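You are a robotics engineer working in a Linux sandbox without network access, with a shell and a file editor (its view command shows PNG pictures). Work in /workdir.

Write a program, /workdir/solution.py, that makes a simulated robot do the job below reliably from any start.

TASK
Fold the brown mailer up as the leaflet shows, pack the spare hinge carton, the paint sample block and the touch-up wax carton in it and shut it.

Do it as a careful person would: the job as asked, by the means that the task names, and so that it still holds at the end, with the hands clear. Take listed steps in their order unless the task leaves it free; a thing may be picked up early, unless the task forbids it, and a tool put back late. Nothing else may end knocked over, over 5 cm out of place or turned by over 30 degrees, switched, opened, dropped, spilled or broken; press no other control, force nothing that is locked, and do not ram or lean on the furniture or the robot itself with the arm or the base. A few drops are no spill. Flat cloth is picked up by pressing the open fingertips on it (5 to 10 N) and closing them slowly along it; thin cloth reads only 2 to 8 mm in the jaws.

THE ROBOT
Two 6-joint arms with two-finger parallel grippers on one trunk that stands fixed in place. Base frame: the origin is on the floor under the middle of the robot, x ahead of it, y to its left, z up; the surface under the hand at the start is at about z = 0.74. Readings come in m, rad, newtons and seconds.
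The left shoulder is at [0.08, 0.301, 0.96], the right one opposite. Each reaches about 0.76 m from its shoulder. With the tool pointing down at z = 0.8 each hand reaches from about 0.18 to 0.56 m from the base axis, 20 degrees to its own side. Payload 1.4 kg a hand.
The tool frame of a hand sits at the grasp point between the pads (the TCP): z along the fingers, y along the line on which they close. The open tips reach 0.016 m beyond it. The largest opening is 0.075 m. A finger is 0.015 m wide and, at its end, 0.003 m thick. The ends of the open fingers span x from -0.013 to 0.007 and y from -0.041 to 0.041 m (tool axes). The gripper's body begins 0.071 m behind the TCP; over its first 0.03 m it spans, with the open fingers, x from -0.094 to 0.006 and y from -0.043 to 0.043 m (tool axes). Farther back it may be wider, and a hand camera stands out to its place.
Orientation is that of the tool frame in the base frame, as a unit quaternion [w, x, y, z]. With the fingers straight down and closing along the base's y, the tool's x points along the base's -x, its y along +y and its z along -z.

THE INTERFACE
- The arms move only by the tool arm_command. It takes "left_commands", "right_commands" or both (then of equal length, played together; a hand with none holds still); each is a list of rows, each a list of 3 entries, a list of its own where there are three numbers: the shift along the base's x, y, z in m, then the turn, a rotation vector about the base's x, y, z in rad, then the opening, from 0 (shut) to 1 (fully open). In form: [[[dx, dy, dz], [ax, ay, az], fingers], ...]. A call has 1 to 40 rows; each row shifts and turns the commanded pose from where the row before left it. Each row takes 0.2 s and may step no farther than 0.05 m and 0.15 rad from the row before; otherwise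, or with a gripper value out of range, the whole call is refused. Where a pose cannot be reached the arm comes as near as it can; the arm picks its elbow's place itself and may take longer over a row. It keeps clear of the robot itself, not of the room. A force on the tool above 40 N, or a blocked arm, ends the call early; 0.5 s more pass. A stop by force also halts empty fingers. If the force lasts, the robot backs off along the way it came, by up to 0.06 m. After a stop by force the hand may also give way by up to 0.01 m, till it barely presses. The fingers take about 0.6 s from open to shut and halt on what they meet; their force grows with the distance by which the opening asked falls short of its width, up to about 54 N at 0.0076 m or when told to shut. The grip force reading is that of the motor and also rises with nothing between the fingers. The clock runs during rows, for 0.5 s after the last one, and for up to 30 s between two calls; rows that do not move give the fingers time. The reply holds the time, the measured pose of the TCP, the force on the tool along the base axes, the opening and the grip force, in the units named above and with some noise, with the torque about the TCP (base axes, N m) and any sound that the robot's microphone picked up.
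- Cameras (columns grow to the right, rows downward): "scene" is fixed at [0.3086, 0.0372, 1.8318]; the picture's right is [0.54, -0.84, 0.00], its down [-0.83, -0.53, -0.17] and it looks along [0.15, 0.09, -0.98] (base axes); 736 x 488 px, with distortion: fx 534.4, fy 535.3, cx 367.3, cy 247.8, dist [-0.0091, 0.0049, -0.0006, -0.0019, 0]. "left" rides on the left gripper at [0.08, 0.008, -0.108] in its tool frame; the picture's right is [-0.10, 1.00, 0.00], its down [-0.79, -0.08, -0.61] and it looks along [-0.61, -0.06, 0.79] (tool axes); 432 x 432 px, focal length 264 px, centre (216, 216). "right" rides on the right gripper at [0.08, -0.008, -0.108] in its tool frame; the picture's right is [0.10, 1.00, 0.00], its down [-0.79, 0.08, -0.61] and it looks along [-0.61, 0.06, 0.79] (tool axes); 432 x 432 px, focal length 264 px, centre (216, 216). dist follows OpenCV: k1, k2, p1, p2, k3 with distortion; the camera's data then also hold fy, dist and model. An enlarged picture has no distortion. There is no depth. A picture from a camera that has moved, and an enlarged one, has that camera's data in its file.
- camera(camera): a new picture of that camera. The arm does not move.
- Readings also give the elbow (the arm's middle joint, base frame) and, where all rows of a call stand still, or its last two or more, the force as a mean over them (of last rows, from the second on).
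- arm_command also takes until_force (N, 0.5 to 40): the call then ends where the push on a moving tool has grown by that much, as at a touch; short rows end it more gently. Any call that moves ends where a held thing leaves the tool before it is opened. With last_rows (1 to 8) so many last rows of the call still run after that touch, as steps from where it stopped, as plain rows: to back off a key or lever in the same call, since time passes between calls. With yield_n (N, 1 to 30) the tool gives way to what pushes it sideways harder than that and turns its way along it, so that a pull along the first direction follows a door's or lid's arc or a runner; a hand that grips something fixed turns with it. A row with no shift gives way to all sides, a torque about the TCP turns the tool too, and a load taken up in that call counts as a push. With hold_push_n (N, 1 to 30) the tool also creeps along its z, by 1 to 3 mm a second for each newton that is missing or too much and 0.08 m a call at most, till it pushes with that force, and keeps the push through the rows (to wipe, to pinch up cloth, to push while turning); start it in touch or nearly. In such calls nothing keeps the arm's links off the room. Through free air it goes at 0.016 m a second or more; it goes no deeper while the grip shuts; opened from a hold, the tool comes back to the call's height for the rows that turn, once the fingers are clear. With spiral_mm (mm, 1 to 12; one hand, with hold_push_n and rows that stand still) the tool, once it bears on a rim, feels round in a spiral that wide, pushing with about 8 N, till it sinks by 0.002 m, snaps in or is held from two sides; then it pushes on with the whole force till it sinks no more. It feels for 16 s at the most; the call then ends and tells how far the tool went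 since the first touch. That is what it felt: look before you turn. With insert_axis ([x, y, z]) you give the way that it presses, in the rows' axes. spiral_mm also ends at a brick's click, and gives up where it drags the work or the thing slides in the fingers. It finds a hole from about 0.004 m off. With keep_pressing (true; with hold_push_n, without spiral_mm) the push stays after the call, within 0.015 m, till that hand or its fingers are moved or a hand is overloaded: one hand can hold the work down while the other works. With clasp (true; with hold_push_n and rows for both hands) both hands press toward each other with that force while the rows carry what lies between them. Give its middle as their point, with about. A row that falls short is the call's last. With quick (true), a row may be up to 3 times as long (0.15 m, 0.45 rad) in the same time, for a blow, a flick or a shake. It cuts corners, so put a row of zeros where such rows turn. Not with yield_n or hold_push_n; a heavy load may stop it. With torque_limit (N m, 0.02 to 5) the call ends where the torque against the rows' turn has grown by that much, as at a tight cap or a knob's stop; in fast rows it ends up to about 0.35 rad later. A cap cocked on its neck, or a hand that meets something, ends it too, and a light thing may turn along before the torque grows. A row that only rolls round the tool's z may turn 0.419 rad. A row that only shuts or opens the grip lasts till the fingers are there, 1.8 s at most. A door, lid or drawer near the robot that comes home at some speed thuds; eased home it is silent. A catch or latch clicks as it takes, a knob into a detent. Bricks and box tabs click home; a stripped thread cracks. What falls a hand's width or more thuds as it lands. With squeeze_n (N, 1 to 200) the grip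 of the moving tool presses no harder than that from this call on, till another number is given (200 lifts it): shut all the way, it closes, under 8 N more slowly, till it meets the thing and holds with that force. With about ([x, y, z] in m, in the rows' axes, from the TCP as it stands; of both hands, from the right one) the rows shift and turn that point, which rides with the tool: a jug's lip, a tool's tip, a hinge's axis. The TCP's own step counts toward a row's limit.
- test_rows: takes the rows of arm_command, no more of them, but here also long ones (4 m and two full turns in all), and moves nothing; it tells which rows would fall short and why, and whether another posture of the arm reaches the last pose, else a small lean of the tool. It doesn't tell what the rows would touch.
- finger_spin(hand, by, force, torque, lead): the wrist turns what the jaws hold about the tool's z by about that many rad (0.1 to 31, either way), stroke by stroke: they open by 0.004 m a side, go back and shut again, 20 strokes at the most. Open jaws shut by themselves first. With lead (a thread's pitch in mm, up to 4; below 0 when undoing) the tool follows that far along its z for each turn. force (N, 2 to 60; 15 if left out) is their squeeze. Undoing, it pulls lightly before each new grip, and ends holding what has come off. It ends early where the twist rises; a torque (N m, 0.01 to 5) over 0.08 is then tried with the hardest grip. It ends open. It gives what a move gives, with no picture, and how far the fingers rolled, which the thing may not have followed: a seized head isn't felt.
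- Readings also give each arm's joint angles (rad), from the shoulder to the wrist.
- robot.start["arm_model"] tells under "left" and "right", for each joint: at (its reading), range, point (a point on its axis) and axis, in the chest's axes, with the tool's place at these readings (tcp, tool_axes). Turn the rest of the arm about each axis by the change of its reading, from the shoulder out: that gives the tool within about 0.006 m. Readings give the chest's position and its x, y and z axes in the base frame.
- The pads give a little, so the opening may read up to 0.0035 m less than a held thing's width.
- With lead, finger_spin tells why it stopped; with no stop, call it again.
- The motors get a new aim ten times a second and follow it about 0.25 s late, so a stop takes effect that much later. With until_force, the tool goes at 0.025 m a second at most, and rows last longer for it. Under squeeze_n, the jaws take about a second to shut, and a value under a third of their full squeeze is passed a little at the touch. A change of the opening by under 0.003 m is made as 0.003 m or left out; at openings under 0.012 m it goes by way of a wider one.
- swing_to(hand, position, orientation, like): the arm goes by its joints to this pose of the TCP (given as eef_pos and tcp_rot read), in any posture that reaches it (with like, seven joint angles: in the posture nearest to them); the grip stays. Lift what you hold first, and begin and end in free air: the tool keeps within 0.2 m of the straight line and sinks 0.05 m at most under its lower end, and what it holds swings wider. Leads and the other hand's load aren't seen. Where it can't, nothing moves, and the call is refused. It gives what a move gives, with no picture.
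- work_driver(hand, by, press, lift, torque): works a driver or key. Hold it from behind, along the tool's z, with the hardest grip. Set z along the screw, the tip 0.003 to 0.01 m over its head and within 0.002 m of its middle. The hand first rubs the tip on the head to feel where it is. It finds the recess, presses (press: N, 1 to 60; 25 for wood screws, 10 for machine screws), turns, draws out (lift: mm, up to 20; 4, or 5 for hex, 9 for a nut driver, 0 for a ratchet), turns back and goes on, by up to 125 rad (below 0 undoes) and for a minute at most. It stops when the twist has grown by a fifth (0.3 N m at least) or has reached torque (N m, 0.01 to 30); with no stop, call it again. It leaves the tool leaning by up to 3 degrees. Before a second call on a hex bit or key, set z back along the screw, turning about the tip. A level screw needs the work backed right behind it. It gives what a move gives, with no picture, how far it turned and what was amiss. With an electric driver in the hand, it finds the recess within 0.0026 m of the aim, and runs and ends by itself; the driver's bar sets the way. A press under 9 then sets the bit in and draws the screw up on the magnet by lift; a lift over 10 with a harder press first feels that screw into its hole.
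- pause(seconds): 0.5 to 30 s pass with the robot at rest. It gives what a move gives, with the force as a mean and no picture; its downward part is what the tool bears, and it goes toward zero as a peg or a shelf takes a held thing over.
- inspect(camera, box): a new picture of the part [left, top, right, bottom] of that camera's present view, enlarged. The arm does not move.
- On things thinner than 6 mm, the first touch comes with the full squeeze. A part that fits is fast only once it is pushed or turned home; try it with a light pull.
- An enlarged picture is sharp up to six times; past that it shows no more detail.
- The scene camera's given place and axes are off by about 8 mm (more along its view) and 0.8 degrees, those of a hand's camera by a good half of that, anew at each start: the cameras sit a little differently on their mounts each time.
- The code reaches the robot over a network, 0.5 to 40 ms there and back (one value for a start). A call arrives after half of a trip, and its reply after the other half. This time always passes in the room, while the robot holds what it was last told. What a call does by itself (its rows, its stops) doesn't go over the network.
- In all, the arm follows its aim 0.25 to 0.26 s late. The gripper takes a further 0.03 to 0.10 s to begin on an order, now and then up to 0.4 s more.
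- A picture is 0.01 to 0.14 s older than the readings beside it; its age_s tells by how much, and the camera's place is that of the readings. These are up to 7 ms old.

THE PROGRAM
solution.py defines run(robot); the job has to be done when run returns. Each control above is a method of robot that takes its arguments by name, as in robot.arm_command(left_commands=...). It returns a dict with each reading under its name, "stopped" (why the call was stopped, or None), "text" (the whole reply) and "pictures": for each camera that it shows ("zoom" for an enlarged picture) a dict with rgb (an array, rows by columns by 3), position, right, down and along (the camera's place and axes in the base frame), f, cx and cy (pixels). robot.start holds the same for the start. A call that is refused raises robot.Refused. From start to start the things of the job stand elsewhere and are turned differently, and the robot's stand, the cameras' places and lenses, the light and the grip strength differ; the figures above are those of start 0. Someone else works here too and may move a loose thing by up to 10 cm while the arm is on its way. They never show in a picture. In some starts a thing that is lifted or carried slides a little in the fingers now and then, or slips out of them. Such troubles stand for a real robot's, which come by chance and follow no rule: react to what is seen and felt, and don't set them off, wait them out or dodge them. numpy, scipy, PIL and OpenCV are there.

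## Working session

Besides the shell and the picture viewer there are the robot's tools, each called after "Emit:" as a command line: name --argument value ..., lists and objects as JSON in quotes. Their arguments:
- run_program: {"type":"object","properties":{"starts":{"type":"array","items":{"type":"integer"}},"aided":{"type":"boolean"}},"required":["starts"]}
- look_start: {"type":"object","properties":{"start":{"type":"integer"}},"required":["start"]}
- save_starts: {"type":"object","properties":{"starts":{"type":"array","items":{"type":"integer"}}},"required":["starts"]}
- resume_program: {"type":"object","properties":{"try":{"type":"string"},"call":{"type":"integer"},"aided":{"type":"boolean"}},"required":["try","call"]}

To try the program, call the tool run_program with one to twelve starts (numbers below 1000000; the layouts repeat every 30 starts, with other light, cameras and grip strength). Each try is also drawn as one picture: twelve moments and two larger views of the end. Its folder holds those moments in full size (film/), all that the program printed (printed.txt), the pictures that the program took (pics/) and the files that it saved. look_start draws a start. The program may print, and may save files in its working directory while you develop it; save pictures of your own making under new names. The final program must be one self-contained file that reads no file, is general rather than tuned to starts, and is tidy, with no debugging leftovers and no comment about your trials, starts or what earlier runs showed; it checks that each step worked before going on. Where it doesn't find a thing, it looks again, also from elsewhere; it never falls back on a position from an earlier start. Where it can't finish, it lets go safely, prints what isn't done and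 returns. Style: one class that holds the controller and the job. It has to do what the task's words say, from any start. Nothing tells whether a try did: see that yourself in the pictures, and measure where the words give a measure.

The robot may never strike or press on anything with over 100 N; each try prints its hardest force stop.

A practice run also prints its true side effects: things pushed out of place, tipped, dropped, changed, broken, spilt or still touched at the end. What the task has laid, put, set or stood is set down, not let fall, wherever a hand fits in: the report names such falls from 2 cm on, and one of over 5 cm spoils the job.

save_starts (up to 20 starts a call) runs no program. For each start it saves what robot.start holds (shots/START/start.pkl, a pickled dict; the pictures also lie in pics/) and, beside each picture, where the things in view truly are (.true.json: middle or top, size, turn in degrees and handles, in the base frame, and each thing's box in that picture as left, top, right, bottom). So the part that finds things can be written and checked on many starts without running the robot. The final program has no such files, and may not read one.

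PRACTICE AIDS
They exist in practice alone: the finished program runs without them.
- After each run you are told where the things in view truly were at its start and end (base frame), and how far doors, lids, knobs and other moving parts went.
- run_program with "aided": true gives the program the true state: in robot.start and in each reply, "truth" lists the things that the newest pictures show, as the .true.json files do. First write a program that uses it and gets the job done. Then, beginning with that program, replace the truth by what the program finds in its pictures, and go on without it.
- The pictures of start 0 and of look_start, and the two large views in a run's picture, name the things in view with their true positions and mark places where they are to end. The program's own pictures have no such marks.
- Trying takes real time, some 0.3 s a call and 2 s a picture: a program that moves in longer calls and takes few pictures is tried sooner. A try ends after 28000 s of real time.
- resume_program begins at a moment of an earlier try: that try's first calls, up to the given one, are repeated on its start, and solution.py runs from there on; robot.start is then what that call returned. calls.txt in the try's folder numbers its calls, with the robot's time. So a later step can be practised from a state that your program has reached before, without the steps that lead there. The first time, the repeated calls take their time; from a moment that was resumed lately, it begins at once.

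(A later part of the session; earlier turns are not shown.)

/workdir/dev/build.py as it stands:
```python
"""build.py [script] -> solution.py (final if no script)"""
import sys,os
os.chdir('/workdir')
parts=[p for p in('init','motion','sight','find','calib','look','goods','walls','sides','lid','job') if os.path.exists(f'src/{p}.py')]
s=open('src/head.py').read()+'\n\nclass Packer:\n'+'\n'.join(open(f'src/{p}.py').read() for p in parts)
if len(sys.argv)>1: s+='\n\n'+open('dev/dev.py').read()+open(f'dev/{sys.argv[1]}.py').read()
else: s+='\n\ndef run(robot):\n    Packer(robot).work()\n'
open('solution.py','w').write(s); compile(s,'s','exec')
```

```bash
cd /workdir && cat src/motion.py
```

```text
    # ---- Moving the arms ----

    def build_arm(self, h):
        """The model of one arm; calibrate finds the offsets of its joints."""
        model, chest = self.reading['arm_model'][h], np.array(self.reading['chest position'])
        arm = SimpleNamespace(
            at=np.array(model['at'])[JOINTS], limits=np.array(model['range'])[JOINTS].T, offset=np.zeros(6),
            points=np.array(model['point'])[JOINTS] + chest, axes=unit(np.array(model['axis'])[JOINTS]),
            R=Rotation.from_matrix(np.array(model['tool_axes']).T).as_matrix(), slip=np.zeros(6))
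        arm.tip = np.array(model['tcp']) + chest + TIP * arm.R[:, 2]
        return arm

    def joints(self, h):
        """The true joint angles."""
        arm, q = self.arms[h], self.joint_readings(h)
        return q + arm.offset + self.bend(h, q) - YIELD * (arm.pull - q)

    def width(self, h):
        return self.reading[h + '_gripper_width']

    def forward(self, h, q, stand=None):
        """Fingertips, tool axes, and a point on each joint's axis with that axis. stand: the trunk's tilts and rise."""
        arm, stand = self.arms[h], self.stand if stand is None else stand
        R, points, axes = spin([stand[0], stand[1], 0]), [], []
        t = (0.92 + stand[2]) * Z - 0.92 * R[:, 2]
        for point, axis, angle in zip(arm.points, arm.axes, q - arm.at):
            points.append(R @ point + t)
            axes.append(R @ axis)
            Q = spin(axes[-1] * angle)
            R, t = Q @ R, Q @ (t - points[-1]) + points[-1]
        return R @ arm.tip + t, R @ arm.R, np.array(points), np.array(axes)

    def inverse(self, h, p, R, q, care=0.2):
        """The joint angles nearest to q that give this pose, and the miss, in which a rad counts as care metres."""
        low, high = self.arms[h].limits + self.arms[h].offset + [[0.02], [-0.02]]
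        for _ in range(60):
            tip, Q, points, axes = self.forward(h, q)
            error = np.r_[p - tip, care * cv2.Rodrigues(R @ Q.T)[0].ravel()]
            J = np.r_[np.cross(axes, tip - points).T, care * axes.T]
            for _ in range(2):
                step = np.linalg.solve(J.T @ J + 1e-4 * np.eye(6), J.T @ error)
                J[:, np.where(step < 0, q <= low, q >= high)] = 0
            if np.abs(step).max() < 2e-4:
                break
            q = np.clip(q + step * min(1, 0.4 / np.abs(step).max()), low, high)
        return q, np.linalg.norm(error)

    def posture(self, h, p, R, margin=0.0):
        """Joint angles that give this pose with that much room to their limits, or None."""
        arm = self.arms[h]
        low, high = arm.limits + arm.offset
        for seed in (arm.q, np.r_[arm.q[:5], 1.5], np.r_[arm.q[:5], -1.5], arm.at):
            q, miss = self.inverse(h, p, R, seed)
            if miss < 0.002 and min(*(q - low), *(high - q)) >= margin:
                return q
        return None

    def tip(self, h):
        return self.forward(h, self.joints(h))[0]

    def take_pose(self, h):
        """Plans on from where the arm is."""
        arm = self.arms[h]
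        arm.pull = self.joint_readings(h)
        arm.q = self.joints(h)
        arm.goal = to(*self.forward(h, arm.q)[:2], self.width(h))

    def aim(self, h, p, R, force, behind):
        """The TCP pose to command so that the soft joints bring the fingertips to this pose and push with force."""
        arm, q = self.arms[h], self.nearest(h, p, R)
        arm.slip, arm.q = np.clip(arm.slip + (q - arm.q) / 0.002, -1, 1), q
        _, _, points, axes = self.forward(h, q)
        torque = np.cross(axes, p - behind * R[:, 2] - points) @ force
        arm.pull = q - arm.offset - self.bend(h, q) + (1 + YIELD) * torque / STIFFNESS
        q = np.clip(arm.pull + FRICTION * arm.slip + SAG, arm.limits[0] + 0.003, arm.limits[1] - 0.003)
        p, R = self.forward(h, q, np.zeros(3))[:2]
        return p - TIP * R[:, 2], R

    def move(self, paths, speed=0.025, rate=0.1, wait=0, behind=0, patience=0, **options):
        """Moves the hands together through their waypoints, at speed m and rate rad a row, then waits so many rows.

        The push acts at the fingertips, or that far behind them."""
        paths = {h: path if isinstance(path, list) else [path] for h, path in paths.items()}
        goals, steps = {h: self.arms[h].goal for h in paths}, []
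        for i in range(max(map(len, paths.values()))):
            legs, count = {}, 1
            for h, path in paths.items():
                a, b = goals[h], path[i] if i < len(path) else to(force=goals[h].force)
                goals[h] = to(a.p if b.p is None else np.array(b.p), a.R if b.R is None else b.R,
                              a.width if b.width is None else b.width, b.force)
                legs[h] = a, goals[h], rotvec(goals[h].R @ a.R.T)
                count = max(count, b.rows or math.ceil(max(np.linalg.norm(goals[h].p - a.p) / speed,
                                                           np.linalg.norm(legs[h][2]) / rate) - 1e-6))
            steps += [{h: to(a.p + k * (b.p - a.p), spin(k * r) @ a.R, b.width, a.force + k * (b.force - a.force))
                       for h, (a, b, r) in legs.items()} for k in np.arange(1, count + 1) / count]
        before = {h: dict(vars(self.arms[h])) for h in paths}
        try:
            steps = [{h: (*self.aim(h, w.p, w.R, w.force, behind), w.width) for h, w in step.items()} for step in steps]
        except RuntimeError:
            for h in paths:
                vars(self.arms[h]).update(before[h])
            raise
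        for h in paths:
            self.arms[h].goal = goals[h]
        self.send(steps + steps[-1:] * wait, patience, options)

    def send(self, steps, patience, options):
        """Plays a list of commanded poses. Raises if the robot stops short; an arm may stick patience times."""
        while steps:
            rows, reached = {h: [] for h in steps[0]}, []
            for i, step in enumerate(steps):
                legs = {h: (p - self.arms[h].sent[0], rotvec(R @ self.arms[h].sent[1].T)) for h, (p, R, _) in step.items()}
                count = math.ceil(max(max(np.linalg.norm(d) / 0.049, np.linalg.norm(r) / 0.149, 0.5) for d, r in legs.values()))
                if len(reached) + count > 40:
                    break
                reached += [i] * count
                for h, leg in legs.items():
                    shift, roll = np.round(np.array(leg) / count, 4)
                    rows[h] += [[shift.tolist(), roll.tolist(), float(np.clip(step[h][2] / OPEN, 0, 1))]] * count
                    p, R = self.arms[h].sent
                    self.arms[h].sent = p + count * shift, spin(count * roll) @ R
            self.reading = self.robot.arm_command(**{h + '_commands': r for h, r in rows.items()}, **options)
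            self.clicks += self.reading.get('heard', '').count('click')
            stop = self.reading['stopped'] or next((v for k, v in self.reading.items() if 'out of reach' in k), None)
            if not stop:
                steps = steps[reached[-1] + 1:]
                continue
            still = {h: (*self.arms[h].sent, self.arms[h].goal.width) for h in HANDS if h not in rows}
            for h in HANDS if self.reading['stopped'] else rows:
                self.arms[h].sent = self.measured(h)
            if patience and 'blocked' in stop:
                patience -= 1
            elif self.carried or 'held thing' not in stop:
                raise RuntimeError(stop)
            row = min(int(re.search(r'row (\d+)', stop)[1]), len(reached))
            steps = [{**still, **step} for step in steps[reached[row - 1]:]]

    def track(self, h, path, load=None, limit=6, gain=0.6, level=False, speed=0.01):
        """Follows a path one waypoint at a time and adds the load, up to limit N, that makes up for the lag."""
        load, count = np.zeros(3) if load is None else load, 2 if level else 3
        for w in path:
            force = w.force + load
            force[:2] *= min(1, limit / max(np.linalg.norm(force[:2]), 1e-6))
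            force[2] = w.force[2] + np.clip(load[2], -4, 5)
            self.move({h: to(w.p, w.R, w.width, force, w.rows)}, speed, patience=2)
            tip, _, points, axes = self.forward(h, self.joints(h))
            lag, J = (self.arms[h].goal.p - tip)[:count], np.cross(axes, tip - points).T[:count]
            if np.linalg.norm(lag) > 0.03:
                raise RuntimeError(f'the {h} hand is blocked')
            load = force - w.force + gain * np.pad(np.linalg.solve(J * (1 + YIELD) / STIFFNESS @ J.T, lag), (0, 3 - count))
        return load

    def joint_path(self, h, q, width=None):
        start = self.arms[h].q
        count = int(np.abs(q - start).max() / 0.3) + 1
        return [to(*self.forward(h, start + k * (q - start))[:2], width) for k in np.arange(1, count + 1) / count]

    def swing(self, h, p, R, width=None):
        """Goes to a pose through free air, turning each joint steadily."""
        q = self.posture(h, p, R)
        self.move({h: self.joint_path(h, self.nearest(h, p, R) if q is None else q, width)}, 0.04, 0.14)

    def shift(self, h, *steps, speed=0.025):
        """Takes the push off a hand and moves it by these steps."""
        self.move({h: [to(rows=2)] + [to(p) for p in self.arms[h].goal.p + np.cumsum(steps, 0)]}, speed)

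    def pause(self, seconds):
        self.reading = self.robot.pause(seconds=seconds)

    def anchor(self, h):
        """Makes the commanded pose known again by naming it outright, where the robot allows that."""
        self.take_pose(h)
        p, R = self.measured(h)
        with contextlib.suppress(self.robot.Refused):
            self.reading = self.robot.swing_to(hand=h, position=p.tolist(), like=self.reading[h + '_joint angles'],
                                               orientation=np.roll(Rotation.from_matrix(R).as_quat(), 1).tolist())
            self.arms[h].sent = p, R

    def rest(self, *hands):
        """Lifts the hands and takes them to the sides, out of the scene camera's way."""
        paths = {}
        for h in hands:
            goal, p = self.arms[h].goal, 0.17 * X + 0.55 * outward(h) + (TABLE + 0.2) * Z
            if np.linalg.norm(goal.p - p) > 0.01:
                self.move({h: to(np.maximum(goal.p, [-1, -1, TABLE + 0.11]))}, 0.04)
                paths[h] = self.joint_path(h, self.posture(h, p, lean(X, 0, -0.5 * X - outward(h))))
        if paths:
            self.move(paths, 0.04, 0.14)

    def joint_readings(self, h):
        return np.array(self.reading[h + '_joint angles'])[JOINTS]

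    def bend(self, h, q):
        """How far each link stands beyond its motor when the hand touches nothing."""
        tip, R, points, axes = self.forward(h, q)
        return DROOP * np.cross(tip + R @ [-0.04, 0, -0.1] - points, axes)[:, 2] - PLAY * self.arms[h].slip

    def free_air(self, p, R, height):
        """Whether the hand is that high over the table, and clear of the trunk and of what stands behind the work."""
        body = p + HAND @ R.T
        trunk = (body[:, 0] < 0.21) & (np.abs(body[:, 1]) < 0.47) & (body[:, 2] < 0.94)
        return body[:, 2].min() > TABLE + height and body[:, 0].max() < self.table.far - 0.03 and not trunk.any()

    def reachable(self, h, path):
        """Whether the arm can follow these poses from where it is, clear of the trunk."""
        q = self.arms[h].q
        for w in path:
            q, miss = self.inverse(h, w.p, w.R, q)
            if miss > 0.002 or not self.free_air(w.p, w.R, 0):
                return False
        return True

    def press(self, h, p, R, force, height=0.03):
        """Sets the shut fingertips on p from above and pushes with force."""
        self.move({h: to(p + height * Z, R, 0)}, 0.04, 0.14)
        self.move({h: [to(p), to(force=force, rows=3)]}, 0.015)

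    def measured(self, h):
        return np.array(self.reading[h + '_eef_pos']), Rotation.from_quat(np.roll(self.reading[h + '_tcp_rot'], -1)).as_matrix()

    def nearest(self, h, p, R):
        """Joint angles that put the fingertips at p; at a joint's limit the hand's axes give way a little."""
        q, miss = self.inverse(h, p, R, self.arms[h].q)
        if miss > 0.001:
            q, miss = self.inverse(h, p, R, q, 0.02)
        if miss > 0.006:
            raise RuntimeError(f'the {h} hand cannot reach {np.round(p, 2)}')
        return q
```

```bash
cd /workdir && python3 dev/build.py && cp solution.py keep/sol133.py && diff keep/sol129.py solution.py; grep -nE "truth|open\(|pickle|import os" solution.py; ls runs | sed 's/.*start//' | sort -nu | tr '\n' ' '
```

```text
73c73,74
< RIVALS = {('lid', 'flap'): [(89, 90), (78, 98), (68, 104), (55, 62), (42, 85), (20, 75), (0, 75), (-17, 75)],
---
> RIVALS = {('back', 'lid'): [(15, 70), (15, 90), (30, 60)],
>           ('lid', 'flap'): [(89, 90), (78, 98), (68, 104), (55, 62), (42, 85), (20, 75), (0, 75), (-17, 75)],
867,872c868
<             scene = self.view('scene', self.place(0, 0.03, 0.03), 0.36)
<             starts = [np.r_[self.box[:4] + [x, y, 0, yaw], self.box[4:]]
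<                       for x, y, yaw in itertools.product(np.arange(-3, 4) * 0.035, np.arange(-3, 4) * 0.035, (0, -14, 14))]
<             doubt = np.maximum(self.doubt, np.r_[0.012, 0.012, 0, 5, np.zeros(len(NAMES) + 1)])
<             best = max((self.match([scene], box, doubt) for box in starts), key=lambda f: f.score)
<             fit = max(fit, self.follow([scene, *views[1:]], best.box), key=lambda f: f.score)
---
>             fit = max(fit, self.search(views[1:], 3, 1), key=lambda f: f.score)
874c870,872
<             raise RuntimeError('the mailer is not seen')
---
>             fit = self.search(views[1:], 7, 3)
>             if fit.score < 45:
>                 raise RuntimeError('the mailer is not seen')
877a876,884
>     def search(self, views, shifts, turns):
>         """The best fit within so many steps of place and of yaw round where the mailer was left."""
>         grid, yaws = 0.035 * np.arange(-shifts, shifts + 1), 14 * np.arange(-turns, turns + 1)
>         scene = self.view('scene', self.place(0, 0.03, 0.03), 0.255 + grid[-1])
>         starts = [np.r_[self.box[:4] + [x, y, 0, yaw], self.box[4:]] for x, y, yaw in itertools.product(grid, grid, yaws)]
>         doubt = np.maximum(self.doubt, np.r_[0.012, 0.012, 0, 5, np.zeros(len(NAMES) + 1)]).clip(0, 15)
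>         best = max((self.match([scene], box, doubt) for box in starts), key=lambda f: f.score)
>         return self.follow([scene, *views], best.box)
> 
911,912c918,919
<         near = np.r_[least[:6], np.minimum(doubt[6:], 3)]
<         fit = self.match(views, expected, doubt)
---
>         wide, near = np.minimum(doubt, 15), np.r_[least[:6], np.minimum(doubt[6:], 3)]
>         fit = self.match(views, expected, wide)
921c928
<                 rival = self.match(views, box, doubt)
---
>                 rival = self.match(views, box, wide)
1240c1247,1248
<         self.sweep('left', back, V, [(22, 0.13, 78), (38, 0.12, 78), (65, 0.11, 72), (75, 0.048, 68)], 0.3)
---
>         self.sweep('left', back, V, [(22, 0.13, 78), (33, 0.13, 78), (39, 0.1, 76), (44, 0.07, 72)], 0.2)
>         self.sweep('left', back, V, [(44, 0.07, 72), (58, 0.05, 68), (75, 0.048, 68)], 0.3, 0, 0.008)
1356c1364
<         self.expect(name, 88, 7)
---
>         self.expect(name, 88, 70)
1722c1730,1735
<         self.ensure('fold the long walls', lambda: min(self.fold('front'), self.fold('back')) > UPRIGHT - 1, fold, 4)
---
>         def folded():
>             if self.fold('lid') > 50 > self.fold('back'):
>                 raise RuntimeError('the lid has folded in place of the back wall')
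>             return min(self.fold('front'), self.fold('back')) > UPRIGHT - 1
> 
>         self.ensure('fold the long walls', folded, fold, 4)
0 1 2 3 4 5 6 7 8 9 10 11 12 13 14 15 16 17 18 19 20 21 22 23 24 25 26 32 33 34 36 39 41 44 46 49 56 57 58 59 120 121 125 127 128 130 131 132 133 135 137 138 
```

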